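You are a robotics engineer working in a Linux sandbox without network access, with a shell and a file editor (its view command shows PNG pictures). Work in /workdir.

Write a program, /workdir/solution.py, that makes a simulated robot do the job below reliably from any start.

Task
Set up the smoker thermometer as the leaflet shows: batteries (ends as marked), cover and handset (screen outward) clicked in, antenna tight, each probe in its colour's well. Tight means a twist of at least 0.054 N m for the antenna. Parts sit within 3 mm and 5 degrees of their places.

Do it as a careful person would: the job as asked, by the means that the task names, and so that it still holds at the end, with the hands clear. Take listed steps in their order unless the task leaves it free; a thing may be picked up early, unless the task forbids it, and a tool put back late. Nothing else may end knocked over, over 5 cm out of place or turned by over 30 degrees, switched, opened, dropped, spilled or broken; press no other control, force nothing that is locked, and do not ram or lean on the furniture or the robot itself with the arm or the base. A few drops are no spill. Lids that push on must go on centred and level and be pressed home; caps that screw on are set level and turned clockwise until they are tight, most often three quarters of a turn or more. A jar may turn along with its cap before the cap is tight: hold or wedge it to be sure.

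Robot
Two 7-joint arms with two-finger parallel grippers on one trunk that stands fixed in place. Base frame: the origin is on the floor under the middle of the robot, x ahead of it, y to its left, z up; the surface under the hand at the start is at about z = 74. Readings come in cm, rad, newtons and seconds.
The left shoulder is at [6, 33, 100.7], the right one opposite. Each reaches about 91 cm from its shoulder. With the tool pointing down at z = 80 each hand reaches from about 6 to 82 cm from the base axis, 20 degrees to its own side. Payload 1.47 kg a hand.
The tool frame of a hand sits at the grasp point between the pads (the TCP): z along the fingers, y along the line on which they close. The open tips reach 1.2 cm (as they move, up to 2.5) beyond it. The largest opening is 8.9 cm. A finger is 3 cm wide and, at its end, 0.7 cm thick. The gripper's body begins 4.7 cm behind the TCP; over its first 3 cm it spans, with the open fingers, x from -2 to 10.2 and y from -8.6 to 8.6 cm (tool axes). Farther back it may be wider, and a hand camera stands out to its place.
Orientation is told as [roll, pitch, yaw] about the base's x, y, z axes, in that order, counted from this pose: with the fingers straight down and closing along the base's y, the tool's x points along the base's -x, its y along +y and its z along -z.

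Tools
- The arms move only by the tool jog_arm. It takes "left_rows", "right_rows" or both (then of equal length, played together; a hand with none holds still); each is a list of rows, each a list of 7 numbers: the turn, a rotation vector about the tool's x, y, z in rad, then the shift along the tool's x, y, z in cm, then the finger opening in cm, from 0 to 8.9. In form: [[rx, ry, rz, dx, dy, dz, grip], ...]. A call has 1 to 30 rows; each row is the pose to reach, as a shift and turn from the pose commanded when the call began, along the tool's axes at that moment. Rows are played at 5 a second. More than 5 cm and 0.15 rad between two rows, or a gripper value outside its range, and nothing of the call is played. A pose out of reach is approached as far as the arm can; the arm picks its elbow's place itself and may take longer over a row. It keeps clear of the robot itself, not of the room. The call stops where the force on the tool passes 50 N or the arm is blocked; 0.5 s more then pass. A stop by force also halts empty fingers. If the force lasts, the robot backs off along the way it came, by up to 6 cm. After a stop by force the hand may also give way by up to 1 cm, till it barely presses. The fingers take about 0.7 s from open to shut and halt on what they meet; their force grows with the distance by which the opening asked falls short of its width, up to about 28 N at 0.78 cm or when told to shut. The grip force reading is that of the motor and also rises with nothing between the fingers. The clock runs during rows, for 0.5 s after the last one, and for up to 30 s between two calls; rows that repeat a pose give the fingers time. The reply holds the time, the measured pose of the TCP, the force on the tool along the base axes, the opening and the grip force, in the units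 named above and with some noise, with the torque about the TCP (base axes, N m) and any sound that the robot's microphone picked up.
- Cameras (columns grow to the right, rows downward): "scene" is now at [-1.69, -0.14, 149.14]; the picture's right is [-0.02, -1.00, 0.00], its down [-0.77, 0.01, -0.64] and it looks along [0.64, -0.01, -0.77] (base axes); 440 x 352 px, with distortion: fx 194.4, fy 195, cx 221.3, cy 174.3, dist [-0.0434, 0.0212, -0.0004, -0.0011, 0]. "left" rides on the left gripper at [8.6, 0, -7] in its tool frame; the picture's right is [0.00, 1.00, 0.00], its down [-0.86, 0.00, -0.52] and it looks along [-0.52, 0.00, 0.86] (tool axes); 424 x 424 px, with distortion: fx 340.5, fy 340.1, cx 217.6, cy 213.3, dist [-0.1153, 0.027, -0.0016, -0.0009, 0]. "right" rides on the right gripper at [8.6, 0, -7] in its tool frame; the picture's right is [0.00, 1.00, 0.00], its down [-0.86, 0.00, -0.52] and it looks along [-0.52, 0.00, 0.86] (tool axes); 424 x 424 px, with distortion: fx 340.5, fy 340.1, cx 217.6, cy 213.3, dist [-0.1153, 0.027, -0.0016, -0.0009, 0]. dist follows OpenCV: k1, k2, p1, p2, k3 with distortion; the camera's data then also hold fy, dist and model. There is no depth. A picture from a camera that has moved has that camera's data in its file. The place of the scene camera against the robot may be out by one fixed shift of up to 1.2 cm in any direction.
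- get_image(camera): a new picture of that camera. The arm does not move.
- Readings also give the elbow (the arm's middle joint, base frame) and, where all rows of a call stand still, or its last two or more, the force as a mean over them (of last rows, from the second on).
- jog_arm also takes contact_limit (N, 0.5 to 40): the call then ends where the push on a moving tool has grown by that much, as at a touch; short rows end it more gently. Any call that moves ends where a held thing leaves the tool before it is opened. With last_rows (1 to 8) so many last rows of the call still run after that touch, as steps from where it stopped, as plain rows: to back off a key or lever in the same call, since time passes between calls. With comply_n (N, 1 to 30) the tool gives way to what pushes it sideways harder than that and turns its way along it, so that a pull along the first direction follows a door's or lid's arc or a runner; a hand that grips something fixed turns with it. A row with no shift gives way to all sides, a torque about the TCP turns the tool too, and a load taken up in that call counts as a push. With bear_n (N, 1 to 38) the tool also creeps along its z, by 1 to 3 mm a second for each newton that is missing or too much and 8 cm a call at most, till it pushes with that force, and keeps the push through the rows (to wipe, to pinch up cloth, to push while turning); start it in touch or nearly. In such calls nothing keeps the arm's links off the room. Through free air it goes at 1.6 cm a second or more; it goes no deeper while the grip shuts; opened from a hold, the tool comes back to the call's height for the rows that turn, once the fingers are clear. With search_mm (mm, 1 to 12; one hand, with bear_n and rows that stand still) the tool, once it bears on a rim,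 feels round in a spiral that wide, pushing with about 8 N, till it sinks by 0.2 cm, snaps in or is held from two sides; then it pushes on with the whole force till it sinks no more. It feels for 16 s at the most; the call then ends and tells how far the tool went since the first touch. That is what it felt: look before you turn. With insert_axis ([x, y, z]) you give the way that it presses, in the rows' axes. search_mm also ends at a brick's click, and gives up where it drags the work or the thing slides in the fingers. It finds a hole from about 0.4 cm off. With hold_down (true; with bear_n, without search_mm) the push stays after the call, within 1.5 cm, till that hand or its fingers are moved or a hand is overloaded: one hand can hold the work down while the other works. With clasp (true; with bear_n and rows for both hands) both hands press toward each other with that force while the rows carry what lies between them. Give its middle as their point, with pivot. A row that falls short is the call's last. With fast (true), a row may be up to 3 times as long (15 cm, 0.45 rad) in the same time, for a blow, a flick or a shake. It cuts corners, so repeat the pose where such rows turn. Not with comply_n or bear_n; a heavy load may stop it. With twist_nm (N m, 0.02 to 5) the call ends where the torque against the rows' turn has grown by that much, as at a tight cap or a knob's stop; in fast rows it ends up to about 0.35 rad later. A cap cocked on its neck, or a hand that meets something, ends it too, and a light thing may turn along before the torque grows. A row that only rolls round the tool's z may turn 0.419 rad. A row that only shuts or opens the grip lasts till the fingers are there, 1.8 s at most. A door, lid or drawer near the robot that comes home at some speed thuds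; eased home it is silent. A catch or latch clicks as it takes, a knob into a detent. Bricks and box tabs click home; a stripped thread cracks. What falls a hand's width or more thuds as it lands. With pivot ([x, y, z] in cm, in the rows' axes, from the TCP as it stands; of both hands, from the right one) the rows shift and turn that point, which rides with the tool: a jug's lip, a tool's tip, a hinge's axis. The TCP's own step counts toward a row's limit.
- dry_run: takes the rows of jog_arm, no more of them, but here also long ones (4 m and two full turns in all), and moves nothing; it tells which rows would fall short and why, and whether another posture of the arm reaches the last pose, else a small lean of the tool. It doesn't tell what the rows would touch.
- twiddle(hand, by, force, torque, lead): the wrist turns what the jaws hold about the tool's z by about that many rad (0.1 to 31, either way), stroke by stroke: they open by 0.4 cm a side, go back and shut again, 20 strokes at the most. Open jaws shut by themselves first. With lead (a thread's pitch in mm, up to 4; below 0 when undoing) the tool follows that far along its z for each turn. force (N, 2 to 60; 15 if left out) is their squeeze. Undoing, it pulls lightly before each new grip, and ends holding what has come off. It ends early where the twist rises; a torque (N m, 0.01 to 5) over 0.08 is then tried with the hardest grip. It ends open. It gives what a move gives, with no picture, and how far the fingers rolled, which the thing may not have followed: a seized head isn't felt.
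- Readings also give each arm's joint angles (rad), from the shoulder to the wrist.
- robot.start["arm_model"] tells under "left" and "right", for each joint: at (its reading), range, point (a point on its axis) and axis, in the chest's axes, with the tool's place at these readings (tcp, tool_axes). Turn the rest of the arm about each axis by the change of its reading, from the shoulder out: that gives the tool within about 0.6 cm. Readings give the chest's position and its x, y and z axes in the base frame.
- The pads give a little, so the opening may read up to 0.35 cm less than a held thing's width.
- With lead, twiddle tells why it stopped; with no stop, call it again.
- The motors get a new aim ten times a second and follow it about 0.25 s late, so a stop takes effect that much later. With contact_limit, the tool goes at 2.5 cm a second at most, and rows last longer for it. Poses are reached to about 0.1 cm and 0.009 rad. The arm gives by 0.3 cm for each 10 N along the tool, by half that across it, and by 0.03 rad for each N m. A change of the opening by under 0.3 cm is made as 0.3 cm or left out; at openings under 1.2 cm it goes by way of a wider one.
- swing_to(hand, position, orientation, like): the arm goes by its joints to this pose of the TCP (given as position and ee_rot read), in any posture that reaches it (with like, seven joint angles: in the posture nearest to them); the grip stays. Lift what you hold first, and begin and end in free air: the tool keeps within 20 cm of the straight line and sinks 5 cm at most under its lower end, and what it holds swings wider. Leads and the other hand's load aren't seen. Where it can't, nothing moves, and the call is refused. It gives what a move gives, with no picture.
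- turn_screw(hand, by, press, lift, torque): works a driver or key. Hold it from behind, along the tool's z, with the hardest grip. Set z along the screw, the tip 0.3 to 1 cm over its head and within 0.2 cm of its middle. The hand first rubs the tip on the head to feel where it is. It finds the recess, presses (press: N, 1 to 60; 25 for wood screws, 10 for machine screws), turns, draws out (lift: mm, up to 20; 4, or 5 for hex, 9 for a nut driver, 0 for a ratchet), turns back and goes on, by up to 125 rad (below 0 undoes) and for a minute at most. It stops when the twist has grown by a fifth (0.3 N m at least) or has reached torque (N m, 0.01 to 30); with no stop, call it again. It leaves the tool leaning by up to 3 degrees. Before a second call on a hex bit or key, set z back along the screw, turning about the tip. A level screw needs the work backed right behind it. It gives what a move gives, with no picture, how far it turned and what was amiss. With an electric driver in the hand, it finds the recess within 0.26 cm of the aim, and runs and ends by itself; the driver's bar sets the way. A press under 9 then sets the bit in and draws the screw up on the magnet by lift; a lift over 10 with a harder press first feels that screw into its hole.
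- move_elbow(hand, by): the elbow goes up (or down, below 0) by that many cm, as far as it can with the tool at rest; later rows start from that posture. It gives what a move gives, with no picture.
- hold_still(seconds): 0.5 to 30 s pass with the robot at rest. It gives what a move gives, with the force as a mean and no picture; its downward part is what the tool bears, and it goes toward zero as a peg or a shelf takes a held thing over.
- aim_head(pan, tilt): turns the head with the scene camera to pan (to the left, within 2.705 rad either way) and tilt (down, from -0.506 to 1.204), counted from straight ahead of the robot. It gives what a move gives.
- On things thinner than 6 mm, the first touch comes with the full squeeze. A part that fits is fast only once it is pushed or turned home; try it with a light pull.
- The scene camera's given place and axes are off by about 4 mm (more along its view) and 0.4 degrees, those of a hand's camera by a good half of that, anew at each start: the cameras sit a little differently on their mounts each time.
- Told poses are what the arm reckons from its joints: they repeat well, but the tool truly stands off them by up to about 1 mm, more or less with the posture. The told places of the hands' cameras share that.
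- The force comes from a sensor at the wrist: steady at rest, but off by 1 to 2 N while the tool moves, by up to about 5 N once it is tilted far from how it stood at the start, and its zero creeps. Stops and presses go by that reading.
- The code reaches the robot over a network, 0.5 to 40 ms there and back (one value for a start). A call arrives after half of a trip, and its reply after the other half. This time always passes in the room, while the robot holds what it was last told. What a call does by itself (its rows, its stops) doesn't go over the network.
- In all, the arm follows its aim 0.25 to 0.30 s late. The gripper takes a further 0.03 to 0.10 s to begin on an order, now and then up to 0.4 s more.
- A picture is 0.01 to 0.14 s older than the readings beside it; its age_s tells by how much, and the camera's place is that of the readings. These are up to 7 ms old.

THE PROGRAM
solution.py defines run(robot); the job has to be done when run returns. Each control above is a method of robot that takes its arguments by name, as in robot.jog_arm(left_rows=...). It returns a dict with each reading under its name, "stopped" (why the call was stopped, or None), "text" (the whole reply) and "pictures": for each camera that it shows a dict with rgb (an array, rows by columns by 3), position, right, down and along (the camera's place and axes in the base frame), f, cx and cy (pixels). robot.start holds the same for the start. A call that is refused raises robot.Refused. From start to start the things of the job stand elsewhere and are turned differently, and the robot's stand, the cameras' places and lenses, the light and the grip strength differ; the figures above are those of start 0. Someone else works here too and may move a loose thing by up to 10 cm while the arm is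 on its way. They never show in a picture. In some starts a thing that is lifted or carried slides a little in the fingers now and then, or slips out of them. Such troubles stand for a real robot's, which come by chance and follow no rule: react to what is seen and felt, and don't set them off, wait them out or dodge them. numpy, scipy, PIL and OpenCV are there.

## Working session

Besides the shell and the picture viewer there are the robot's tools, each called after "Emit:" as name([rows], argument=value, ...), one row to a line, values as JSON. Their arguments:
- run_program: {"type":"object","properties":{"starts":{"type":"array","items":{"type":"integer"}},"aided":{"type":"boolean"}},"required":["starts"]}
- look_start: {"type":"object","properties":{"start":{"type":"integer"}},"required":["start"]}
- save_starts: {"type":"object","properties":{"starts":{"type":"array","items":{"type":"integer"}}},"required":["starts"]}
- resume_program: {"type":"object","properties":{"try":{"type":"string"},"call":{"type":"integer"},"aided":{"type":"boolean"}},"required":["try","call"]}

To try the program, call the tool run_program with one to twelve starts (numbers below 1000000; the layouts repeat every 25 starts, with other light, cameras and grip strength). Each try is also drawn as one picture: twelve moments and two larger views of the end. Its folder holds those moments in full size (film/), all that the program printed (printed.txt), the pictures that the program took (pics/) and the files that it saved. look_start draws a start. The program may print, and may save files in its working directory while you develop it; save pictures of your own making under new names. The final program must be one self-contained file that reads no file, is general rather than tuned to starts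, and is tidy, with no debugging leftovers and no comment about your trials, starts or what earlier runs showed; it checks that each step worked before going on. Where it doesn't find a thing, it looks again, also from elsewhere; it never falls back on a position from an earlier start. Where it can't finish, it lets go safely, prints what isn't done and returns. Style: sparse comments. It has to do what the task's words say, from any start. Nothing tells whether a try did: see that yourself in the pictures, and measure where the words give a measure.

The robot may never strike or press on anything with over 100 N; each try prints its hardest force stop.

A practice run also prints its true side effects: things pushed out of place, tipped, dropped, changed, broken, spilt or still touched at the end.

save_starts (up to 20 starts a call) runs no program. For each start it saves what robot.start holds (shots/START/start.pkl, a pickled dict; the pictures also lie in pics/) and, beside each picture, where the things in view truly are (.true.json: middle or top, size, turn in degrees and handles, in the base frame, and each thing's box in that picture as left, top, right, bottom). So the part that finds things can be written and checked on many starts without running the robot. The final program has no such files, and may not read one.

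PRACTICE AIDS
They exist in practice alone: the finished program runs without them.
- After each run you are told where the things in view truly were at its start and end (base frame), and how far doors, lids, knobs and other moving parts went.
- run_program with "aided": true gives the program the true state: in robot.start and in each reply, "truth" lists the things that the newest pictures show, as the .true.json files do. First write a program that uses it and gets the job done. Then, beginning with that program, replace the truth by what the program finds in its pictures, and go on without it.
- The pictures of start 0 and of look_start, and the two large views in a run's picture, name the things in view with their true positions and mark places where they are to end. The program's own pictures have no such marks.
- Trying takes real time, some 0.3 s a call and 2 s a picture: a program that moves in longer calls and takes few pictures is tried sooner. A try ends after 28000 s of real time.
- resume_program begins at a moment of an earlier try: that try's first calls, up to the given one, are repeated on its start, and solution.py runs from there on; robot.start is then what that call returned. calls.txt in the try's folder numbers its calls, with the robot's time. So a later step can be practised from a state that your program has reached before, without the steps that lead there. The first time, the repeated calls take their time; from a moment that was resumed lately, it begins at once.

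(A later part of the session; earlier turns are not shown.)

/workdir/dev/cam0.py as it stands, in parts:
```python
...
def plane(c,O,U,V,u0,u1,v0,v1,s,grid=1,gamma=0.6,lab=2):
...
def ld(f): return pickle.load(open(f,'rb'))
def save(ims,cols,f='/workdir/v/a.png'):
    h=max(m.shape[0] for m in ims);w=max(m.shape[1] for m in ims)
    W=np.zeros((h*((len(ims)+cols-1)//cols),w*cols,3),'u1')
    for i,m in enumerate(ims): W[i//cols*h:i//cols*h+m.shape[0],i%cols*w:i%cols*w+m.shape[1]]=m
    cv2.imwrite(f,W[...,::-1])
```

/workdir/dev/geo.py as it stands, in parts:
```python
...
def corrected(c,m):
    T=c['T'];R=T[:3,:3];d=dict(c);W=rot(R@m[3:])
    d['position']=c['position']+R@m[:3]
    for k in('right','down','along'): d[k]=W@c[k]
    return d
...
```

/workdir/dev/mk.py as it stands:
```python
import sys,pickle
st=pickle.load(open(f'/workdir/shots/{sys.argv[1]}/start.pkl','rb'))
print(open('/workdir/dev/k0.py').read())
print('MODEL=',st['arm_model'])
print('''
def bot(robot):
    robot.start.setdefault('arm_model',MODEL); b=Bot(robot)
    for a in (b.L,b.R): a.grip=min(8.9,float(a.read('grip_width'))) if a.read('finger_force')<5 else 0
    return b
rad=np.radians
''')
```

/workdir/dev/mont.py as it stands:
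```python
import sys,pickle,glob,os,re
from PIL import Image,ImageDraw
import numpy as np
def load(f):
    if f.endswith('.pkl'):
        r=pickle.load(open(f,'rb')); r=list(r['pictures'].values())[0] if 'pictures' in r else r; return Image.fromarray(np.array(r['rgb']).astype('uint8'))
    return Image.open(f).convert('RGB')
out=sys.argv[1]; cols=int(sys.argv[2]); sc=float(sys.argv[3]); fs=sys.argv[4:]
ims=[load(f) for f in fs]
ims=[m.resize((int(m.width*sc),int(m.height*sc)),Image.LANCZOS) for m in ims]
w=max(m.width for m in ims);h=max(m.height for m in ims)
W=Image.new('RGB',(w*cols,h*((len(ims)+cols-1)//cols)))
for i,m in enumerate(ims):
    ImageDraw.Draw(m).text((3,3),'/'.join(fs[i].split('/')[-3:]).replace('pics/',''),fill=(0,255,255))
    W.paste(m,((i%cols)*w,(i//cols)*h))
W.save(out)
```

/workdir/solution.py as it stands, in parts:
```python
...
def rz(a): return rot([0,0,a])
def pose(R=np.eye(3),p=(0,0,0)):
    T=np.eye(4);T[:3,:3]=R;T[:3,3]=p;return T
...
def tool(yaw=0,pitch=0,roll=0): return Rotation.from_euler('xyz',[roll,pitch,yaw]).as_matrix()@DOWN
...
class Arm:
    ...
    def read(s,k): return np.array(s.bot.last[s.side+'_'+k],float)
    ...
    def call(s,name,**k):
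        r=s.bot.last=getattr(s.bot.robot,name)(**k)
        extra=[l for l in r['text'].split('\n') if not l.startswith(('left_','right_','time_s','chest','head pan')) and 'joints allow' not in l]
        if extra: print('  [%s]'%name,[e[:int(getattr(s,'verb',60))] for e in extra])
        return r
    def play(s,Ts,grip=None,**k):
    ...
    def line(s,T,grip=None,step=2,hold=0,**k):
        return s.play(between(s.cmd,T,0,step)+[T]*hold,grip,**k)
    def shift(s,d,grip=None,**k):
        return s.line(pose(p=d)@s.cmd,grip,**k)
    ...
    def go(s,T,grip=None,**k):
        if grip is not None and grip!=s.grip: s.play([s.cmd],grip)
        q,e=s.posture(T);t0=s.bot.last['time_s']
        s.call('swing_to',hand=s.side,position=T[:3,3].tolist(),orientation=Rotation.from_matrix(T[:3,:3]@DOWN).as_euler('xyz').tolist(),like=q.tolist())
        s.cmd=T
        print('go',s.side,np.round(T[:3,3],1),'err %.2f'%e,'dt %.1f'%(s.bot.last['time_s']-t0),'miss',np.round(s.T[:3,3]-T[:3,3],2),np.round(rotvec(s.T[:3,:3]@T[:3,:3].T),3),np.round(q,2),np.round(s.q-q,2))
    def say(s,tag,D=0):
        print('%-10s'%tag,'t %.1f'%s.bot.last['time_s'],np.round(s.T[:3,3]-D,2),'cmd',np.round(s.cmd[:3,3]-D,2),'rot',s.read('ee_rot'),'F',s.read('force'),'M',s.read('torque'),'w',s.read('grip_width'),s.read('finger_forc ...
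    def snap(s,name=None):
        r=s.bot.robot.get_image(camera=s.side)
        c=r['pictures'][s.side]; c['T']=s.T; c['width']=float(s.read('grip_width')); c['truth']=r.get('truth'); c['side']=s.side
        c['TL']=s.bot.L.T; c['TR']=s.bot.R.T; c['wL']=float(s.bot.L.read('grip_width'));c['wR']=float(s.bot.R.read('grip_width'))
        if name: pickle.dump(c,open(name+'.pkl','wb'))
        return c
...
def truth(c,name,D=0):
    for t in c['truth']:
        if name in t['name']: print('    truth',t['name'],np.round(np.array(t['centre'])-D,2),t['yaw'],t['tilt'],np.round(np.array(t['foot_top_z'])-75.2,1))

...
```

```bash
cd /workdir && cat runs/011_start8/calls.txt | cut -c1-150 | sed -n 90,160p; cat runs/011_start8/printed.txt | cut -c1-260; python3 tools_truth.py | cut -c1-140 | head -80
```

```text
90 134.6 s jog_arm
91 135.8 s jog_arm
92 136.9 s jog_arm
93 137.9 s jog_arm
94 138.9 s jog_arm
95 140.4 s jog_arm
96 141.4 s jog_arm
97 143.7 s swing_to
98 145.8 s jog_arm
99 145.8 s get_image
100 147.1 s jog_arm
101 150.0 s jog_arm
102 150.1 s get_image
103 152.4 s swing_to
104 155.8 s swing_to
105 155.9 s get_image
106 159.7 s jog_arm
107 159.7 s get_image
108 163.2 s swing_to
109 168.9 s swing_to
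110 170.6 s jog_arm
111 170.7 s get_image
112 174.0 s jog_arm
113 174.1 s get_image
114 175.2 s jog_arm
115 177.0 s jog_arm
116 179.2 s jog_arm
117 181.0 s jog_arm
118 182.7 s jog_arm
119 184.5 s jog_arm
120 186.7 s jog_arm
121 188.4 s jog_arm
122 190.6 s jog_arm
123 192.8 s jog_arm
124 194.6 s jog_arm
125 196.3 s jog_arm
126 198.1 s jog_arm
127 199.9 s jog_arm
128 199.9 s get_image
129 200.9 s jog_arm
130 247.5 s twiddle
131 247.5 s get_image
132 248.9 s jog_arm
133 251.0 s swing_to
134 252.4 s jog_arm
135 259.9 s swing_to
136 261.9 s jog_arm
137 261.9 s get_image
138 262.9 s jog_arm
139 266.2 s jog_arm
140 266.3 s get_image
141 268.4 s jog_arm
142 268.5 s get_image
143 272.1 s jog_arm
144 276.4 s jog_arm
145 276.4 s get_image
146 277.6 s jog_arm
147 278.8 s jog_arm
148 280.0 s jog_arm
149 280.9 s jog_arm
150 281.0 s get_image
151 281.9 s jog_arm
152 283.1 s jog_arm
153 283.1 s get_image
go left [67.7 12.  91.2] err 0.00 dt 2.3 miss [-0.02  0.09 -0.06] [ 0.     0.    -0.001] [ 0.33  0.69  0.    1.22 -0.    1.23 -1.24] [-0.01 -0.    0.02  0.   -0.01 -0.    0.  ]
shut       t 147.1 [ 8.47 17.49  7.27] cmd [ 8.5 17.5  7.3] rot [0.   0.   1.57] F [0.2 0.4 0.1] M [-0.07  0.02 -0.01] w 1.27 28.3
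go left [45.2  2.5 97.2] err 0.00 dt 2.4 miss [-0.01  0.03 -0.01] [ 0.    -0.002  0.003] [ 0.66  0.09  0.    1.92 -0.    1.13 -2.48] [-0.07 -0.    0.08  0.   -0.01 -0.    0.01]
go right [ 45.2 -13.5  89.2] err 0.00 dt 3.4 miss [-0.01  0.01 -0.03] [-0.     0.003 -0.   ] [0.03 0.08 0.   2.42 1.26 1.14 0.71] [ 0.  0.  0.  0.  0. -0.  0.]
go right [ 39.2 -35.5 105.2] err 0.01 dt 3.5 miss [ 0.04 -0.01  0.02] [0.    0.    0.002] [-0.07 -0.5   0.    2.27 -0.    1.37  3.07] [-0.02 -0.    0.02 -0.    0.01  0.   -0.01]
go left [63.2  4.3 93.2] err 0.00 dt 5.7 miss [-0.01 -0.01 -0.05] [ 0.     0.    -0.003] [ 0.47  0.63  0.    1.27 -0.    1.25  2.04] [ 0.01 -0.   -0.01  0.    0.01  0.   -0.01]
    truth antenna [3.9 9.7 8.6] 92.0 0 [ 4.7 12.5]
  [jog_arm] ["stopped in row 14 (left hand): the force on the tool changed by as much as was asked; the commanded pose now lies on the row's line, as far along as the tool got"]
touch      t 174.0 [ 3.95  9.82 10.83] cmd [ 3.95  9.8  10.83] rot [-0.002  0.    -1.574] F [0.3 0.  0.1] M [-0.01  0.08  0.01] w 1.27 27.6
    truth antenna [3.9 9.7 7.5] 92.0 0 [ 3.6 11.4]
press      t 175.2 [ 3.79  9.88 10.5 ] cmd [ 3.88  9.83 10.63] rot [-0.004  0.002 -1.574] F [-0.3  1.1 -1.6] M [0.01 0.06 0.  ] w 1.27 28.2
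turn       t 177.0 [ 3.85  9.82 10.52] cmd [ 3.88  9.83 10.62] rot [-0.002  0.004 -1.969] F [ 0.3  0.1 -3.2] M [-0.02  0.06 -0.02] w 1.27 27.5
turn       t 179.2 [ 3.85  9.81 10.53] cmd [ 3.88  9.83 10.62] rot [-2.000e-03 -2.000e-03 -2.369e+00] F [ 0.2  0.  -3. ] M [-0.01  0.02  0.  ] w 1.27 27.6
turn       t 181.0 [ 3.86  9.81 10.51] cmd [ 3.88  9.83 10.61] rot [-2.000e-03 -2.000e-03 -2.766e+00] F [ 0.4  0.1 -3.1] M [-0.03  0.05 -0.01] w 1.27 28.1
turn       t 182.7 [ 3.86  9.81 10.48] cmd [ 3.88  9.83 10.61] rot [ 0.000e+00 -3.000e-03  3.115e+00] F [-0.4  0.2 -3.2] M [-0.09 -0.03  0.  ] w 1.27 28.5
turn       t 184.5 [ 3.86  9.79 10.48] cmd [ 3.88  9.83 10.6 ] rot [ 0.    -0.003  2.714] F [ 0.2  0.1 -3.3] M [-0.05  0.06 -0.02] w 1.27 28.2
turn       t 186.7 [ 3.86  9.79 10.44] cmd [ 3.88  9.83 10.6 ] rot [ 2.000e-03 -3.000e-03  2.314e+00] F [ 0.3 -0.2 -3.2] M [0.01 0.07 0.01] w 1.27 27.7
turn       t 188.4 [ 3.84  9.77 10.48] cmd [ 3.88  9.83 10.59] rot [ 0.002 -0.003  1.913] F [-0.2  0.  -3.3] M [-0.04  0.01 -0.01] w 1.27 28.0
turn       t 190.6 [ 3.91  9.78 10.45] cmd [ 3.88  9.83 10.59] rot [ 0.002 -0.003  1.513] F [ 0.3  0.4 -2.9] M [-0.02  0.05 -0.02] w 1.27 27.7
turn       t 192.8 [ 3.89  9.79 10.44] cmd [ 3.88  9.83 10.58] rot [0.002 0.    1.115] F [ 0.3 -0.2 -3.2] M [0.02 0.04 0.02] w 1.27 27.5
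turn       t 194.6 [ 3.89  9.8  10.44] cmd [ 3.88  9.83 10.58] rot [0.002 0.    0.714] F [ 0.1 -0.3 -3.6] M [ 0.02  0.1  -0.02] w 1.27 27.7
turn       t 196.3 [ 3.88  9.81 10.42] cmd [ 3.88  9.83 10.57] rot [0.002 0.002 0.314] F [-0.2  0.2 -3.2] M [-0.04  0.03 -0.01] w 1.27 28.2
turn       t 198.1 [ 3.89  9.83 10.4 ] cmd [ 3.88  9.83 10.57] rot [ 0.002  0.002 -0.087] F [-0.4  0.  -2.9] M [ 0.    0.01 -0.01] w 1.27 28.1
turn       t 199.9 [ 3.89  9.84 10.4 ] cmd [ 3.88  9.83 10.56] rot [ 0.002  0.002 -0.485] F [-0.2 -0.1 -3.2] M [-0.03  0.02 -0.02] w 1.27 27.6
    truth antenna [3.9 9.8 7. ] 155.0 0 [ 3.1 10.9]
    truth thermometer dock [0.  0.  5.2] -90.0 0 [ 0.  10.5]
open       t 200.9 [ 3.89  9.86 10.51] cmd [ 3.88  9.83 10.56] rot [ 0.002  0.002 -0.485] F [ 0.   0.1 -0.5] M [-0.02  0.03 -0.01] w 2.95 0.0
  [twiddle] ['fingers rolled: 12.008', 'strokes: 5']
twiddle    t 247.5 [ 3.73  9.92 10.26] cmd [ 3.73  9.92 10.26] rot [-0.002  0.     0.075] F [ 0.3  0.2 -0.2] M [-0.03  0.05  0.  ] w 1.95 0.0
    truth antenna [3.8 9.9 6.8] -173.0 0 [ 2.9 10.7]
    truth thermometer dock [-0.1  0.   5.2] -90.0 0 [ 0.  10.5]
go left [ 39.2  24.5 105.2] err 0.00 dt 2.1 miss [-0.05  0.07  0.02] [0.003 0.    0.   ] [ 0.25 -0.46  0.    2.24  0.    1.37 -2.89] [ 0.02 -0.   -0.02  0.   -0.01  0.    0.01]
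go right [ 63.7 -22.   95.2] err 0.00 dt 7.5 miss [ 0.01 -0.05 -0.04] [-0.002  0.002 -0.003] [ 0.19  0.41  0.    1.54 -0.    1.19 -2.95] [-0.01  0.    0.01 -0.   -0.    0.    0.01]
shut       t 262.9 [  4.5  -16.49  12.27] cmd [  4.5 -16.5  12.3] rot [-0.002  0.002 -0.003] F [-0.3 -0.4  0.4] M [ 0.07 -0.04  0.  ] w 1.48 27.4
lift       t 266.2 [  4.45 -16.53  24.31] cmd [  4.5 -16.5  24.3] rot [-0.002  0.002 -0.003] F [-0.3 -0.4 -0.1] M [ 0.07 -0.03 -0.02] w 1.48 28.2
    truth green probe [  4.5 -16.5  18.5] -90.0 0 [12.4 24.5]
    truth green probe [ 4.3 -7.3 17.5] -90.0 0 [11.5 23.6]
over       t 268.4 [ 4.24 -7.3  23.35] cmd [ 4.3  -7.25 23.3 ] rot [-0.002  0.002 -0.003] F [-0.3 -0.4  0.1] M [ 0.07 -0.06  0.  ] w 1.48 28.3
in         t 272.1 [ 4.28 -7.22 20.24] cmd [ 4.3  -7.25 20.3 ] rot [-0.002  0.002 -0.003] F [-0.2 -0.2  0.3] M [ 0.07 -0.04  0.  ] w 1.48 28.4
  [jog_arm] ['stopped in row 19 (right hand): the force on the tool change']
in         t 276.4 [ 4.34 -7.21 13.57] cmd [ 4.3  -7.25 13.57] rot [-0.002  0.002 -0.003] F [-0.1 -0.1  0.5] M [ 0.06 -0.04 -0.01] w 1.48 28.0
    truth green probe [ 4.3 -7.2  7.7] -90.0 0 [ 1.7 13.8]
press      t 277.6 [ 4.3  -7.22 13.57] cmd [ 4.15 -7.3  13.15] rot [ 0.002 -0.003 -0.004] F [0.7 0.4 5.1] M [ 0.06 -0.02 -0.01] w 1.48 28.0
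press      t 278.8 [ 4.28 -7.22 13.56] cmd [ 4.03 -7.34 12.73] rot [ 0.002 -0.007 -0.004] F [ 0.8 -0.1 10. ] M [ 0.05  0.05 -0.01] w 1.48 28.4
press      t 280.0 [ 4.28 -7.22 13.56] cmd [ 3.98 -7.36 12.52] rot [ 0.002 -0.009 -0.004] F [-0.4 -0.5 12.6] M [ 0.04  0.08 -0.01] w 1.48 27.9
eased      t 280.9 [ 4.27 -7.21 13.56] cmd [ 4.3  -7.25 13.56] rot [ 0.     0.002 -0.003] F [-0.4 -0.1  0.9] M [ 0.08 -0.02  0.  ] w 1.48 28.1
    truth green probe [ 4.2 -7.2  7.8] -90.0 0 [ 1.7 13.8]
    truth green probe [ 4.3 -7.2  7.7] -90.0 0 [ 1.7 13.8]
    truth thermometer dock [-0.1  0.   5.2] -90.0 0 [ 0.  10.5]
== start 0 dock [59.2 -0.5 80.4] L [39.94, 23.45, 104.36] R [45.94, -65.67, 110.01] probes [('r', np.float64(-20.5)), ('y', np.float64(-28.5
   battery        [-18.7  24.3] z -0.5 yaw -90.0 tilt 109 [-1.4  0.4]
   battery        [-12.9  14.9] z 0.4 yaw -172.0 tilt 24 [-1.3  2.1]
   battery        [ 9.3 24.6] z 0.7 yaw 41.0 tilt 11 [-0.1  1.6]
   battery cover  [-2.3 28.5] z 1.1 yaw 148.0 tilt 0 [0.  2.2]
   handset        [ -3.6 -33.6] z 0.5 yaw 15.0 tilt 99 [-1.2  2.1]
== start 1 dock [59.2 -5.5 80.4] L [37.51, 11.14, 111.35] R [39.95, -23.36, 110.91] probes [('r', np.float64(-20.5)), ('y', np.float64(-28.5
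   battery        [-18.6  10.9] z -0.5 yaw -72.0 tilt 162 [-1.4  0.4]
   battery        [18.7 33.2] z -0.5 yaw -42.0 tilt 22 [-1.4  0.5]
   battery        [15.9  0.1] z -0.5 yaw -92.0 tilt 34 [-1.5  0.5]
   battery cover  [-7.3 27.9] z 1.1 yaw -23.0 tilt 0 [0.  2.2]
   handset        [ -2.2 -29. ] z 0.9 yaw 95.0 tilt 90 [0.  1.8]
== start 2 dock [ 64.2 -10.5  80.4] L [43.61, 15.55, 101.63] R [32.11, -63.38, 102.52] probes []
   battery        [-13.1  15.1] z 0.3 yaw -3.0 tilt 21 [-1.3  1.9]
   battery        [-8.7 25.5] z 0.7 yaw -105.0 tilt 11 [-0.1  1.6]
   battery        [11.2 24.6] z 0.7 yaw 82.0 tilt 11 [-0.1  1.6]
   battery cover  [ 2.  26.5] z 1.1 yaw -90.0 tilt 0 [0.  2.2]
   handset        [ -1.7 -26. ] z 0.9 yaw -71.0 tilt 90 [0.  1.8]
== start 3 dock [64.2  4.5 80.4] L [40.7, 21.97, 104.16] R [37.75, -57.42, 109.89] probes [('r', np.float64(-20.5)), ('y', np.float64(-28.5)
   battery        [-5.2 23.9] z 0.7 yaw -143.0 tilt 11 [-0.1  1.6]
   battery        [-11.4  25.1] z 0.7 yaw 28.0 tilt 11 [-0.1  1.6]
   battery        [10.7  8.5] z 0.7 yaw -158.0 tilt 11 [-0.1  1.6]
   battery cover  [ 7.  25.6] z 1.1 yaw -166.0 tilt 0 [0.  2.2]
   handset        [-10.  -29.5] z 0.9 yaw -116.0 tilt 90 [0.  1.8]
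== start 4 dock [59.2  9.5 80.4] L [43.51, 24.37, 101.91] R [49.43, -60.87, 103.32] probes [('r', np.float64(-20.5)), ('y', np.float64(-28.5
   battery        [-15.2  19.9] z -0.5 yaw 65.0 tilt 150 [-1.5  0.5]
   battery        [-6.5 22.3] z 0.7 yaw 74.0 tilt 11 [-0.1  1.6]
   battery        [10.9 13.9] z 0.7 yaw 179.0 tilt 11 [-0.1  1.6]
   battery cover  [ 7.5 25.2] z 1.1 yaw -115.0 tilt 0 [0.  2.2]
   handset        [-10.4  -9.2] z 0.9 yaw -83.0 tilt 90 [0.  1.8]
== start 5 dock [64.2 -5.5 80.4] L [35.77, 16.05, 110.22] R [33.59, -62.05, 106.67] probes []
   battery        [-2.  16.7] z 1.1 yaw 92.0 tilt 1 [0.3 1.9]
   battery        [-11.5  21. ] z 0.7 yaw 93.0 tilt 11 [-0.1  1.6]
   battery        [10.1 12.1] z 0.7 yaw 35.0 tilt 11 [-0.1  1.6]
   battery cover  [10.8 30.8] z 0.5 yaw -173.0 tilt 8 [-1.3  2.3]
   handset        [ -1.1 -21.6] z 0.9 yaw 6.0 tilt 90 [0.  1.8]
== start 6 dock [64.2 -0.5 80.4] L [44.22, 13.75, 104.24] R [35.33, -60.27, 106.53] probes [('y', np.float64(-28.5))]
   battery        [-4.9 22.6] z 0.7 yaw 69.0 tilt 11 [-0.1  1.6]
   battery        [-7.2 30.4] z 0.7 yaw 130.0 tilt 11 [-0.1  1.6]
   battery        [10.1  2.1] z 0.7 yaw 177.0 tilt 11 [-0.1  1.6]
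   battery cover  [10.9 31.7] z 0.5 yaw -77.0 tilt 8 [-1.3  2.3]
   handset        [ -3.8 -14.7] z 0.9 yaw -85.0 tilt 90 [0.  1.8]
== start 7 dock [64.2 -0.5 80.4] L [41.26, 20.88, 109.51] R [45.31, -66.45, 101.98] probes [('r', np.float64(-20.5)), ('y', np.float64(-28.5
   battery        [-11.8  24. ] z 0.7 yaw -17.0 tilt 11 [-0.1  1.6]
   battery        [-2.1 17.5] z 1.1 yaw 90.0 tilt 5 [0.3 1.9]
   battery        [ 1.  18.7] z 0.7 yaw 102.0 tilt 11 [-0.1  1.6]
   battery cover  [ 0.8 29.7] z 0.6 yaw -6.0 tilt 8 [-1.2  2.4]
   handset        [ -8.3 -27.2] z 0.9 yaw -107.0 tilt 90 [0.  1.8]
== start 8 dock [59.2 -5.5 80.4] L [43.02, 17.06, 107.37] R [34.6, -61.06, 106.96] probes [('r', np.float64(-20.5)), ('y', np.float64(-28.5)
   battery        [11.4 27. ] z 0.7 yaw 154.0 tilt 11 [-0.1  1.6]
   battery        [-2.1 17.5] z 1.1 yaw 90.0 tilt 5 [0.3 1.9]
   battery        [ 2.9 17.5] z 1.1 yaw -90.0 tilt 5 [0.3 1.9]
   battery cover  [-1.  27.9] z 1.1 yaw 83.0 tilt 0 [0.  2.2]
   handset        [-13.2 -26.7] z 0.6 yaw 102.0 tilt 77 [-1.3  2.5]
== start 9 dock [59.2 -0.5 80.4] L [43.32, 16.15, 104.18] R [35.08, -60.46, 103.79] probes [('r', np.float64(-20.5)), ('y', np.float64(-28.5
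   battery        [-9.1 24.5] z 0.7 yaw 97.0 tilt 11 [-0.1  1.6]
   battery        [-2.1 17.5] z 1.1 yaw 90.0 tilt 5 [0.3 1.9]
   battery        [10.6 -2.6] z 0.7 yaw -87.0 tilt 3 [0.  1.5]
   battery cover  [-1.  29.4] z 0.6 yaw -178.0 tilt 7 [-1.1  2.3]
   handset        [-12.8 -12.7] z 0.7 yaw 91.0 tilt 74 [-1.3  2.7]
== start 10 dock [59.2 -5.5 80.4] L [41.88, 19.68, 104.9] R [35.02, -60.6, 105.63] probes [('r', np.float64(-20.5)), ('y', np.float64(-28.5)
   battery        [ 2.8 27. ] z 0.7 yaw 107.0 tilt 11 [-0.1  1.6]
   battery        [ 9.4 29.6] z 0.7 yaw 164.0 tilt 11 [-0.1  1.6]
   battery        [ 9.  24.3] z 0.7 yaw -14.0 tilt 11 [-0.1  1.6]
   battery cover  [-10.2  26.5] z 0.6 yaw -94.0 tilt 7 [-1.1  2.3]
   handset        [-10.4 -16. ] z 0.9 yaw 143.0 tilt 90 [0.  1.8]
== start 11 dock [59.2  4.5 80.4] L [46.06, 27.01, 101.68] R [47.19, -64.14, 103.58] probes [('r', np.float64(-20.5)), ('y', np.float64(-28.
   battery        [-10.9  24. ] z 0.7 yaw -54.0 tilt 0 [0.  1.4]
   battery        [-2.1 17.5] z 1.1 yaw 90.0 tilt 5 [0.3 1.9]
   battery        [10.1  9.1] z 0.7 yaw 93.0 tilt 0 [0.  1.4]
   battery cover  [ 9.4 29.2] z 0.6 yaw -166.0 tilt 7 [-1.2  2.4]
   handset        [-10.4  -5.3] z 0.9 yaw -4.0 tilt 90 [0.  1.8]
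== start 12 dock [59.2  9.5 80.4] L [30.63, 64.53, 112.42] R [39.21, -55.34, 107.48] probes [('r', np.float64(-20.5)), ('y', np.float64(-28.
   battery        [ 5.4 28.2] z 0.7 yaw -88.0 tilt 21 [-0.2  1.7]
   battery        [11.2 25.1] z 0.7 yaw 116.0 tilt 11 [-0.1  1.6]
   battery cover  [-3.1 31.1] z 1.1 yaw 124.0 tilt 16 [-1.4  3.5]
   handset        [-11.9  -9.5] z 0.9 yaw 165.0 tilt 90 [0.  1.8]
== start 13 dock [59.2  4.5 80.4] L [36.76, 13.52, 108.63] R [45.14, -66.62, 106.36] probes [('r', np.float64(-20.5)), ('y', np.float64(-28.
   battery        [-9.4 18.6] z 0.7 yaw -18.0 tilt 11 [-0.1  1.6]
   battery        [10.8 36.1] z -0.5 yaw -2.0 tilt 14 [-1.3  0.4]
```

View /workdir/start0/pics/000_scene.png

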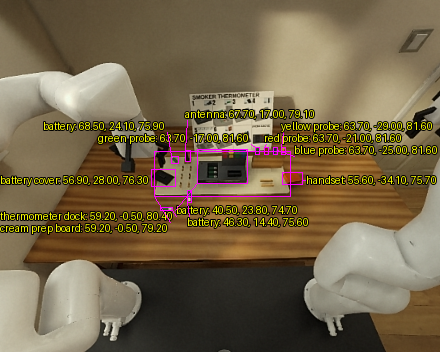

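```bash
cd /workdir && python3 dev/mk.py 8 > solution.py && cat >> solution.py <<'EOF'

def run(robot):
    b=bot(robot);L=b.L;R=b.R
    D=np.array([59.2,-5.5,75.2]);L.verb=400
    L.grip=2.5
    L.shift([0,0,6])
    L.go(pose(tool(rad(270)),D+[3.87,9.83,16]),2.5)
    L.line(pose(tool(rad(270)),D+[3.87,9.83,10.2]),hold=3)
    L.play([L.cmd],0);L.say('shut',D)
    for i in range(14):
        L.play([L.cmd@pose(rz(.1*j),[0,0,.1/6.28*.1*j]) for j in(1,2,3,4,4,4)],twist_nm=0.15);L.say('turn',D)
        if b.last['stopped']: break
    c=L.snap('a6');truth(c,'antenna',D);truth(c,'dock',D)
    L.play([L.cmd],3);L.say('open',D)
    L.call('twiddle',hand='left',by=8,force=15,torque=0.07,lead=1.0);L.cmd=L.T;L.say('twiddle',D)
    c=L.snap('a7');truth(c,'antenna',D);truth(c,'dock',D)
    L.shift([0,0,8])
EOF
```

```text
(no output)
```

Emit:
resume_program(try="011_start8", call=130, aided=true)

```text
start 8: the program ran to its end; ended at 306 s after 23 calls; force stops 0; side effects: none; picture: runs/012_start8/film.png
truly, at the start (base frame, cm): red probe middle [63.7, -26.0, 81.6], turned -90.0 degrees; yellow probe middle [63.7, -34.0, 81.6], turned -90.0 degrees; green probe middle [63.7, -22.0, 81.6], turned -90.0 degrees; blue probe middle [63.7, -30.0, 81.6], turned -90.0 degrees; battery middle [70.6, 21.5, 75.9], turned 154.0 degrees; battery middle [57.1, 12.0, 76.3], turned 90.0 degrees; battery middle [62.1, 12.0, 76.3], turned -90.0 degrees; battery cover middle [58.2, 22.4, 76.3], turned 83.0 degrees; antenna middle [67.7, 12.0, 79.1], turned -90.0 degrees; handset middle [46.0, -32.2, 75.8], turned 102.0 degrees; thermometer dock middle [59.2, -5.5, 80.4], turned -90.0 degrees; cream prep board middle [59.2, -5.5, 79.2], turned -90.0 degrees
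truly, at the end (base frame, cm): red probe middle [63.7, -26.0, 81.6], turned -90.0 degrees; yellow probe middle [63.7, -34.0, 81.6], turned -90.0 degrees; green probe middle [63.7, -22.0, 81.6], turned -90.0 degrees; blue probe middle [63.7, -30.0, 81.6], turned -90.0 degrees; battery middle [62.1, 12.0, 76.3], turned -90.0 degrees; battery cover middle [59.0, -1.0, 78.4], turned 90.0 degrees; antenna middle [63.0, 4.4, 81.9], turned 105.0 degrees; handset middle [45.9, -32.2, 75.8], turned 101.0 degrees; thermometer dock middle [59.1, -5.5, 80.4], turned -89.0 degrees; cream prep board middle [59.2, -5.5, 79.2], turned -90.0 degrees; thermometer leaflet middle [86.2, -4.3, 87.3], turned -87.0 degrees
.7 [ 3.81  9.86 10.15] cmd [ 3.87  9.83 10.19] rot [-2.000e-03  2.000e-03 -2.372e+00] F [-0.1 -0.1 -0.1] M [-0.03  0.05 -0.01] w 1.27 27.9
turn       t 262.4 [ 3.83  9.88 10.14] cmd [ 3.87  9.83 10.18] rot [-2.000e-03  0.000e+00 -2.772e+00] F [-0.2  0.1  0.1] M [ 0.01  0.03 -0.01] w 1.27 27.9
turn       t 264.2 [ 3.8   9.9  10.15] cmd [ 3.87  9.83 10.17] rot [-0.004  0.     3.113] F [-1.4  2.6  0.1] M [-0.03 -0.04  0.  ] w 1.27 27.9
turn       t 266.0 [ 3.81  9.93 10.14] cmd [ 3.87  9.83 10.17] rot [-4.000e-03 -2.000e-03  2.716e+00] F [-0.4  2.6 -0.1] M [-0.02  0.07  0.  ] w 1.27 27.9
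turn       t 267.8 [ 3.84  9.95 10.14] cmd [ 3.87  9.83 10.16] rot [-0.003 -0.003  2.313] F [-1.3  2.9  0. ] M [-0.02  0.01  0.  ] w 1.27 27.6
turn       t 269.5 [ 3.88  9.95 10.13] cmd [ 3.87  9.83 10.16] rot [-0.002 -0.004  1.909] F [-0.3  2.8  0.2] M [0.04 0.07 0.  ] w 1.27 28.0
turn       t 271.3 [ 3.89  9.96 10.12] cmd [ 3.87  9.83 10.15] rot [-1.000e-03 -1.000e-03  1.513e+00] F [1.5 2.  0.1] M [ 0.04 -0.02  0.  ] w 1.27 27.7
turn       t 273.1 [ 3.89  9.95 10.12] cmd [ 3.87  9.83 10.14] rot [ 0.    -0.005  1.112] F [-0.4  3.   0.5] M [ 0.04  0.05 -0.01] w 1.27 28.2
turn       t 274.8 [ 3.85  9.93 10.11] cmd [ 3.87  9.83 10.14] rot [0.002 0.    0.712] F [0.3 3.  0.1] M [0.14 0.07 0.  ] w 1.27 28.1
turn       t 276.6 [ 3.86  9.91 10.11] cmd [ 3.87  9.83 10.13] rot [ 0.002 -0.002  0.307] F [-0.1  2.9 -0.2] M [ 0.16  0.02 -0.02] w 1.27 28.0
turn       t 278.4 [ 3.87  9.88 10.1 ] cmd [ 3.87  9.83 10.12] rot [ 0.003 -0.002 -0.087] F [0.  1.4 0. ] M [ 0.03 -0.02  0.  ] w 1.27 28.3
turn       t 280.1 [ 3.86  9.86 10.1 ] cmd [ 3.87  9.83 10.12] rot [ 0.004 -0.002 -0.487] F [-0.2  0.1 -0.2] M [ 0.02  0.02 -0.01] w 1.27 27.9
turn       t 281.9 [ 3.76  9.85 10.13] cmd [ 3.87  9.83 10.11] rot [ 0.002 -0.002 -0.886] F [-2.7  0.9  0.7] M [ 0.11  0.04 -0.01] w 1.27 27.7
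    truth antenna [3.7 9.9 6.7] -131.0 0 [ 2.8 10.7]
    truth thermometer dock [-0.1  0.   5.3] -89.0 0 [ 0.  10.5]
open       t 282.9 [ 3.85  9.85 10.09] cmd [ 3.87  9.83 10.11] rot [ 0.002  0.    -0.886] F [ 0.  -0.2 -0.4] M [ 0.03  0.02 -0.01] w 2.95 0.1
  [twiddle] ['fingers rolled: 1.955', 'strokes: 3', 'stopped: the twist at the wrist rose to the torque asked for']
twiddle    t 304.7 [ 3.77  9.92 10.08] cmd [ 3.77  9.92 10.08] rot [0.003 0.002 0.97 ] F [-0.1 -0.1 -0.3] M [0.   0.01 0.  ] w 1.95 0.0
    truth antenna [3.8 9.9 6.7] 105.0 0 [ 2.8 10.6]
    truth thermometer dock [-0.1  0.   5.2] -89.0 0 [ 0.  10.5]
```

```bash
cd /workdir && tail -8 runs/012_start8/calls.txt; ls runs/012_start8; python3 dev/mk.py 8 > solution.py && cat >> solution.py <<'EOF'

def run(robot):
    b=bot(robot);L=b.L;R=b.R
    D=np.array([59.2,-5.5,75.2]);L.verb=400
    L.grip=2.5
    L.shift([0,0,6])
    L.go(pose(tool(rad(180)),D+[3.8,9.88,16]),2.5)
    L.line(pose(tool(rad(180)),D+[3.8,9.88,10.1]),hold=3)
    L.play([L.cmd],0)
    for i in range(30):
        L.play([L.cmd@pose(rz(.05*j)) for j in(1,2,2,2)])
        r=L.call('hold_still',seconds=0.6)
        print(i,'yaw %.3f'%L.read('ee_rot')[2],L.read('force'),L.read('torque'))
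        if abs(L.read('torque')[2])>0.2: break
    c=L.snap('a6');truth(c,'antenna',D);truth(c,'dock',D)
    print(r['text'])
    L.play([L.cmd],3);L.say('open',D)
    c=L.snap('a7');truth(c,'antenna',D);truth(c,'dock',D)
    L.shift([0,0,8])
EOF
```

```text
146 278.4 s jog_arm
147 280.1 s jog_arm
148 281.9 s jog_arm
149 281.9 s get_image
150 282.9 s jog_arm
151 304.7 s twiddle
152 304.7 s get_image
153 306.1 s jog_arm
a6.pkl
a7.pkl
calls.txt
film
film.png
pics
printed.txt
solution.py
```

Emit:
resume_program(try="012_start8", call=150, aided=true)

```text
start 8: the program ran to its end; ended at 369 s after 68 calls; force stops 0; side effects: none; picture: runs/013_start8/film.png
truly, at the start (base frame, cm): red probe middle [63.7, -26.0, 81.6], turned -90.0 degrees; yellow probe middle [63.7, -34.0, 81.6], turned -90.0 degrees; green probe middle [63.7, -22.0, 81.6], turned -90.0 degrees; blue probe middle [63.7, -30.0, 81.6], turned -90.0 degrees; battery middle [70.6, 21.5, 75.9], turned 154.0 degrees; battery middle [57.1, 12.0, 76.3], turned 90.0 degrees; battery middle [62.1, 12.0, 76.3], turned -90.0 degrees; battery cover middle [58.2, 22.4, 76.3], turned 83.0 degrees; antenna middle [67.7, 12.0, 79.1], turned -90.0 degrees; handset middle [46.0, -32.2, 75.8], turned 102.0 degrees; thermometer dock middle [59.2, -5.5, 80.4], turned -90.0 degrees; cream prep board middle [59.2, -5.5, 79.2], turned -90.0 degrees
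truly, at the end (base frame, cm): red probe middle [63.7, -26.0, 81.6], turned -90.0 degrees; yellow probe middle [63.7, -34.0, 81.6], turned -90.0 degrees; green probe middle [63.7, -22.0, 81.6], turned -90.0 degrees; blue probe middle [63.7, -30.0, 81.6], turned -90.0 degrees; battery middle [62.1, 12.0, 76.3], turned -90.0 degrees; battery cover middle [59.1, -1.0, 78.4], turned 90.0 degrees; antenna middle [63.0, 4.4, 81.9], turned 92.0 degrees; handset middle [45.9, -32.3, 75.8], turned 101.0 degrees; thermometer dock middle [59.1, -5.5, 80.4], turned -89.0 degrees; cream prep board middle [59.2, -5.5, 79.2], turned -90.0 degrees; thermometer leaflet middle [86.2, -4.3, 87.3], turned -87.0 degrees
2]
2 yaw 2.842 [0.2 0.5 0. ] [-0.05  0.04 -0.01]
3 yaw 2.742 [-0.4  2.3  0.3] [0.06 0.05 0.  ]
4 yaw 2.639 [0.4 0.2 0.3] [0.02 0.05 0.01]
5 yaw 2.541 [0.5 0.2 0.3] [-0.02  0.08  0.  ]
6 yaw 2.442 [0.1 0.1 0. ] [0.03 0.06 0.01]
7 yaw 2.340 [-0.5  2.1  0.7] [0.1  0.05 0.01]
8 yaw 2.243 [0.2 0.4 0.1] [-0.04  0.02  0.  ]
9 yaw 2.139 [0.3 0.2 0.1] [-0.01  0.06  0.  ]
10 yaw 2.038 [ 0.2  0.2 -0.1] [0.01 0.05 0.  ]
11 yaw 1.939 [-0.4  2.3  0.6] [ 0.05  0.05 -0.02]
12 yaw 1.845 [0.3 0.5 0.5] [-0.02  0.07 -0.01]
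13 yaw 1.746 [-0.1  2.6  0.3] [0.04 0.09 0.01]
14 yaw 1.642 [-0.3  2.5  0.2] [0.06 0.02 0.  ]
15 yaw 1.545 [0.6 0.6 0. ] [-0.04  0.1   0.  ]
16 yaw 1.442 [-0.3  0.3  0.1] [-0.04 -0.04 -0.01]
17 yaw 1.344 [-0.1 -0.1 -0.1] [0.02 0.01 0.01]
18 yaw 1.243 [ 0.1 -0.2  0.2] [0.   0.03 0.  ]
19 yaw 1.141 [-0.1  0.1  0.3] [ 0.   -0.03  0.01]
20 yaw 1.046 [-0.1 -0.3 -0.3] [0.02 0.   0.04]
21 yaw 0.946 [ 0.  -0.3 -0.3] [0.03 0.01 0.05]
22 yaw 0.847 [0.5 0.1 0.1] [-0.02  0.07  0.07]
23 yaw 0.747 [-0.2 -0.5  0.1] [0.04 0.01 0.09]
24 yaw 0.647 [-0.1  0.5 -0.1] [0.02 0.04 0.09]
25 yaw 0.545 [ 0.7  0.  -0.1] [0.02 0.01 0.11]
26 yaw 0.441 [ 0.   0.  -0.2] [0.02 0.   0.02]
27 yaw 0.346 [-0.3  0.1 -0.2] [-0.03  0.    0.05]
28 yaw 0.248 [-0.1 -0.4  0.1] [0.02 0.   0.14]
29 yaw 0.143 [ 2.5 -0.6 -0.1] [-0.02 -0.05  0.12]
    truth antenna [3.8 9.9 6.7] 92.0 0 [ 2.8 10.6]
    truth thermometer dock [-0.1  0.   5.2] -90.0 0 [ 0.  10.5]
time_s: 366.6
left_position: [63.01, 4.41, 85.3]
left_ee_rot: [0.002, -0.007, 0.143]
left_force: [2.5, -0.6, -0.1]
left_mean force: [2.57, -0.58, -0.14]
left_torque: [-0.02, -0.05, 0.12]
left_grip_width: 1.27
left_finger_force: 27.8
left_joint angles: [0.073, 0.756, 0.559, 1.398, -0.424, 1.103, -2.3]
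left_elbow: [29.1, 28.5, 118.99]
right_position: [39.24, -35.51, 105.19]
right_ee_rot: [0.0, -0.002, 0.001]
right_force: [-0.4, -0.2, 0.1]
right_mean force: [-0.28, -0.29, 0.08]
right_torque: [0.03, -0.07, 0.0]
right_grip_width: 8.88
right_finger_force: 0.0
right_joint angles: [-0.096, -0.499, 0.016, 2.265, 0.009, 1.374, 3.056]
right_elbow: [-3.4, -31.99, 128.9]
chest position: [0.01, -0.01, 100.71]
chest axes: [[1.0, 0.0, -0.0001], [0.0, 1.0, 0.0], [0.0001, 0.0, 1.0]]
head pan, tilt: [-0.012, 0.892]
open       t 367.6 [ 3.81  9.91 10.1 ] cmd [ 3.8   9.88 10.1 ] rot [ 0.002 -0.003  0.143] F [-0.2  0.  -0.4] M [ 0.    0.   -0.01] w 2.95 0.1
    truth antenna [3.8 9.9 6.7] 92.0 0 [ 2.8 10.6]
    truth thermometer dock [-0.1  0.   5.2] -89.0 0 [ 0.  10.5]
```

```bash
cd /workdir && python3 dev/mont.py v/a.png 4 1 runs/006_start0/l0[0-5].pkl runs/006_start0/r1[3-8].pkl
```

```text
(no output)
```

View /workdir/v/a.png

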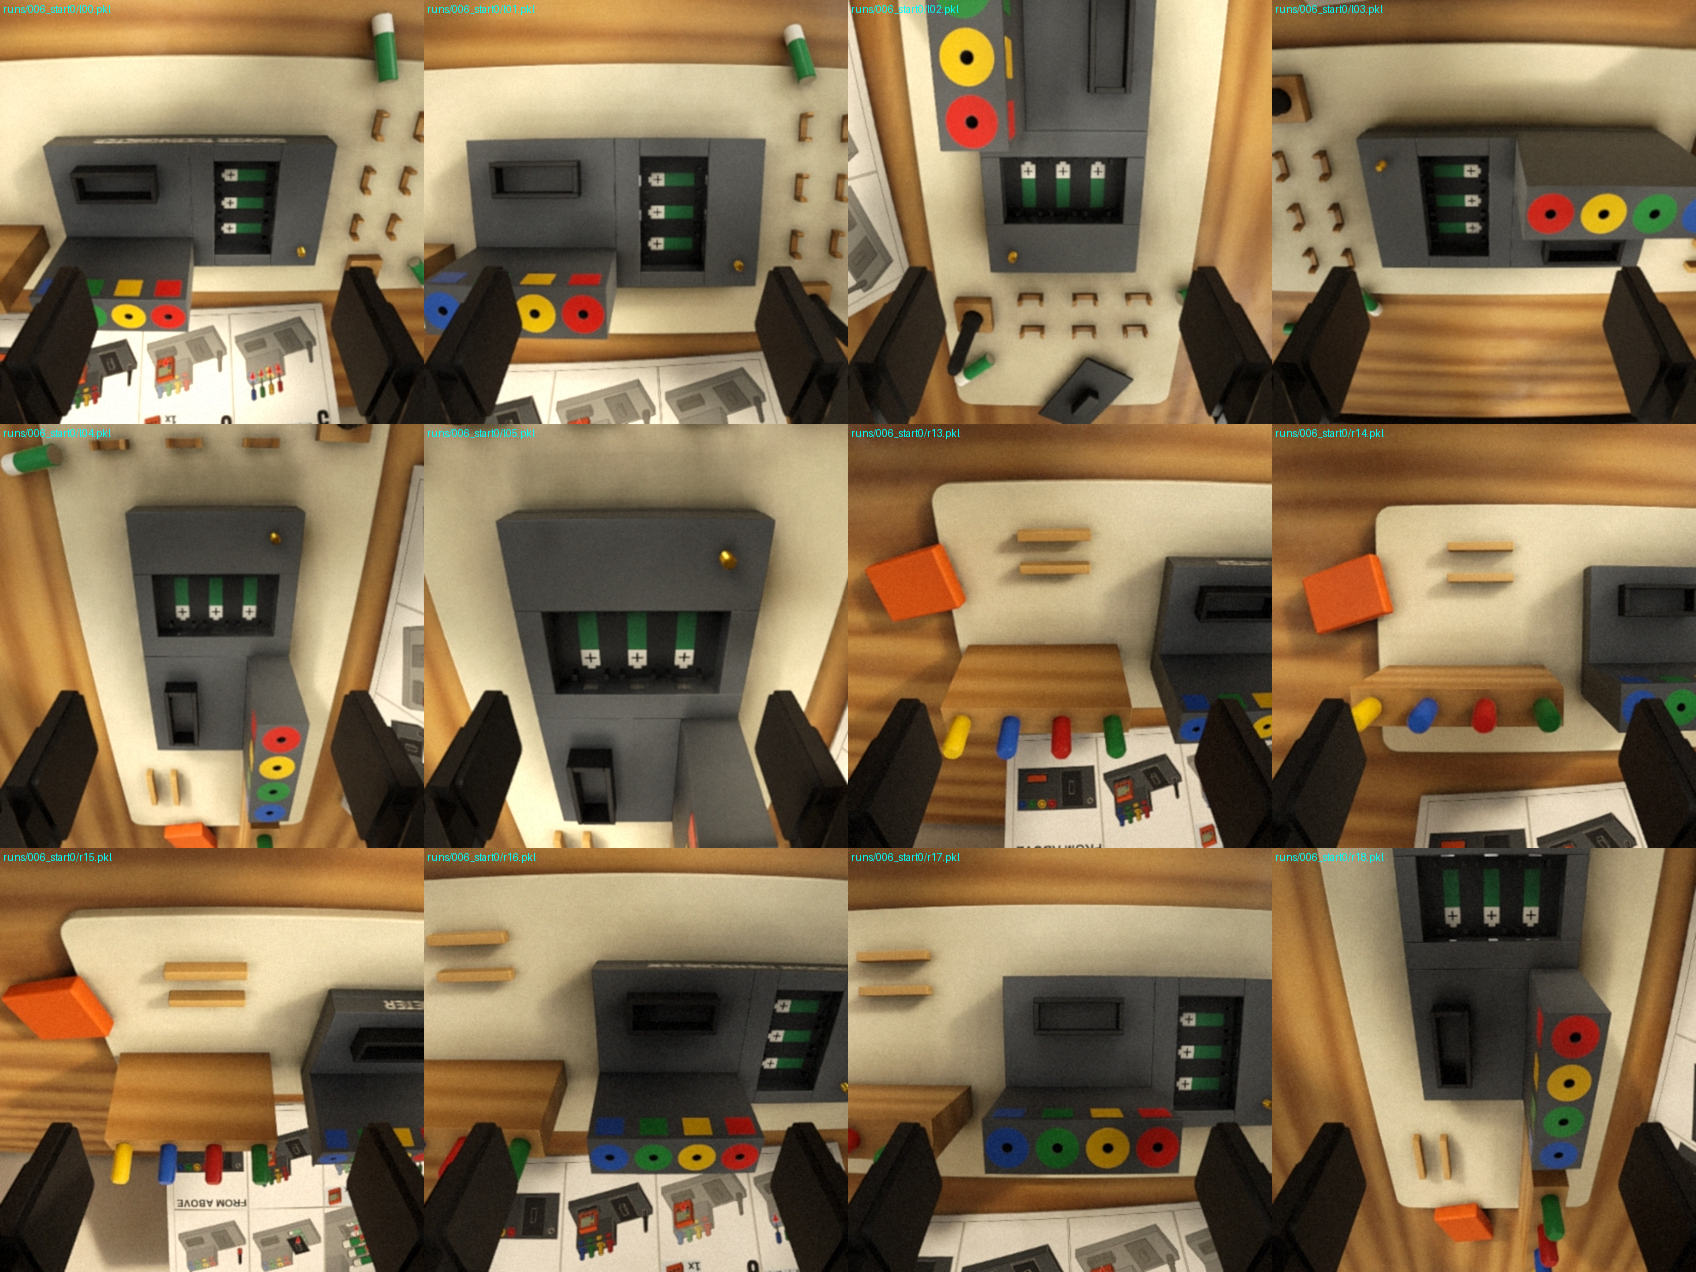

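```bash
cd /workdir/dev && cat > m1.py <<'EOF'
from geo import *
m=ld('mount0.pkl');D=np.array([59.2,-.5,75.2])
def V(n):
    c=ld(f'../runs/006_start0/{n}.pkl');return corrected(c,m[c['side']])
X=np.array([1.,0,0]);Y=np.array([0,1.,0]);Z=np.array([0,0,1.])
ims=[plane(V('r14'),D+9.2*Z,Y,X,-33,-11,-2,10,36),plane(V('r15'),D+3.1*X,Y,Z,-33,-11,-1,13,36),
plane(V('r14'),D+1*Z,Y,X,-33,-11,-13,-1,36),plane(V('r15'),D+1*Z,Y,X,-33,-11,-13,-1,36),
plane(V('l02'),D+1*Z,X,Y,-11,11,12,24,36),plane(V('l03'),D+1*Z,X,Y,-11,11,12,24,36)]
save(ims,2)
EOF
python3 m1.py
```

```text
(no output)
```

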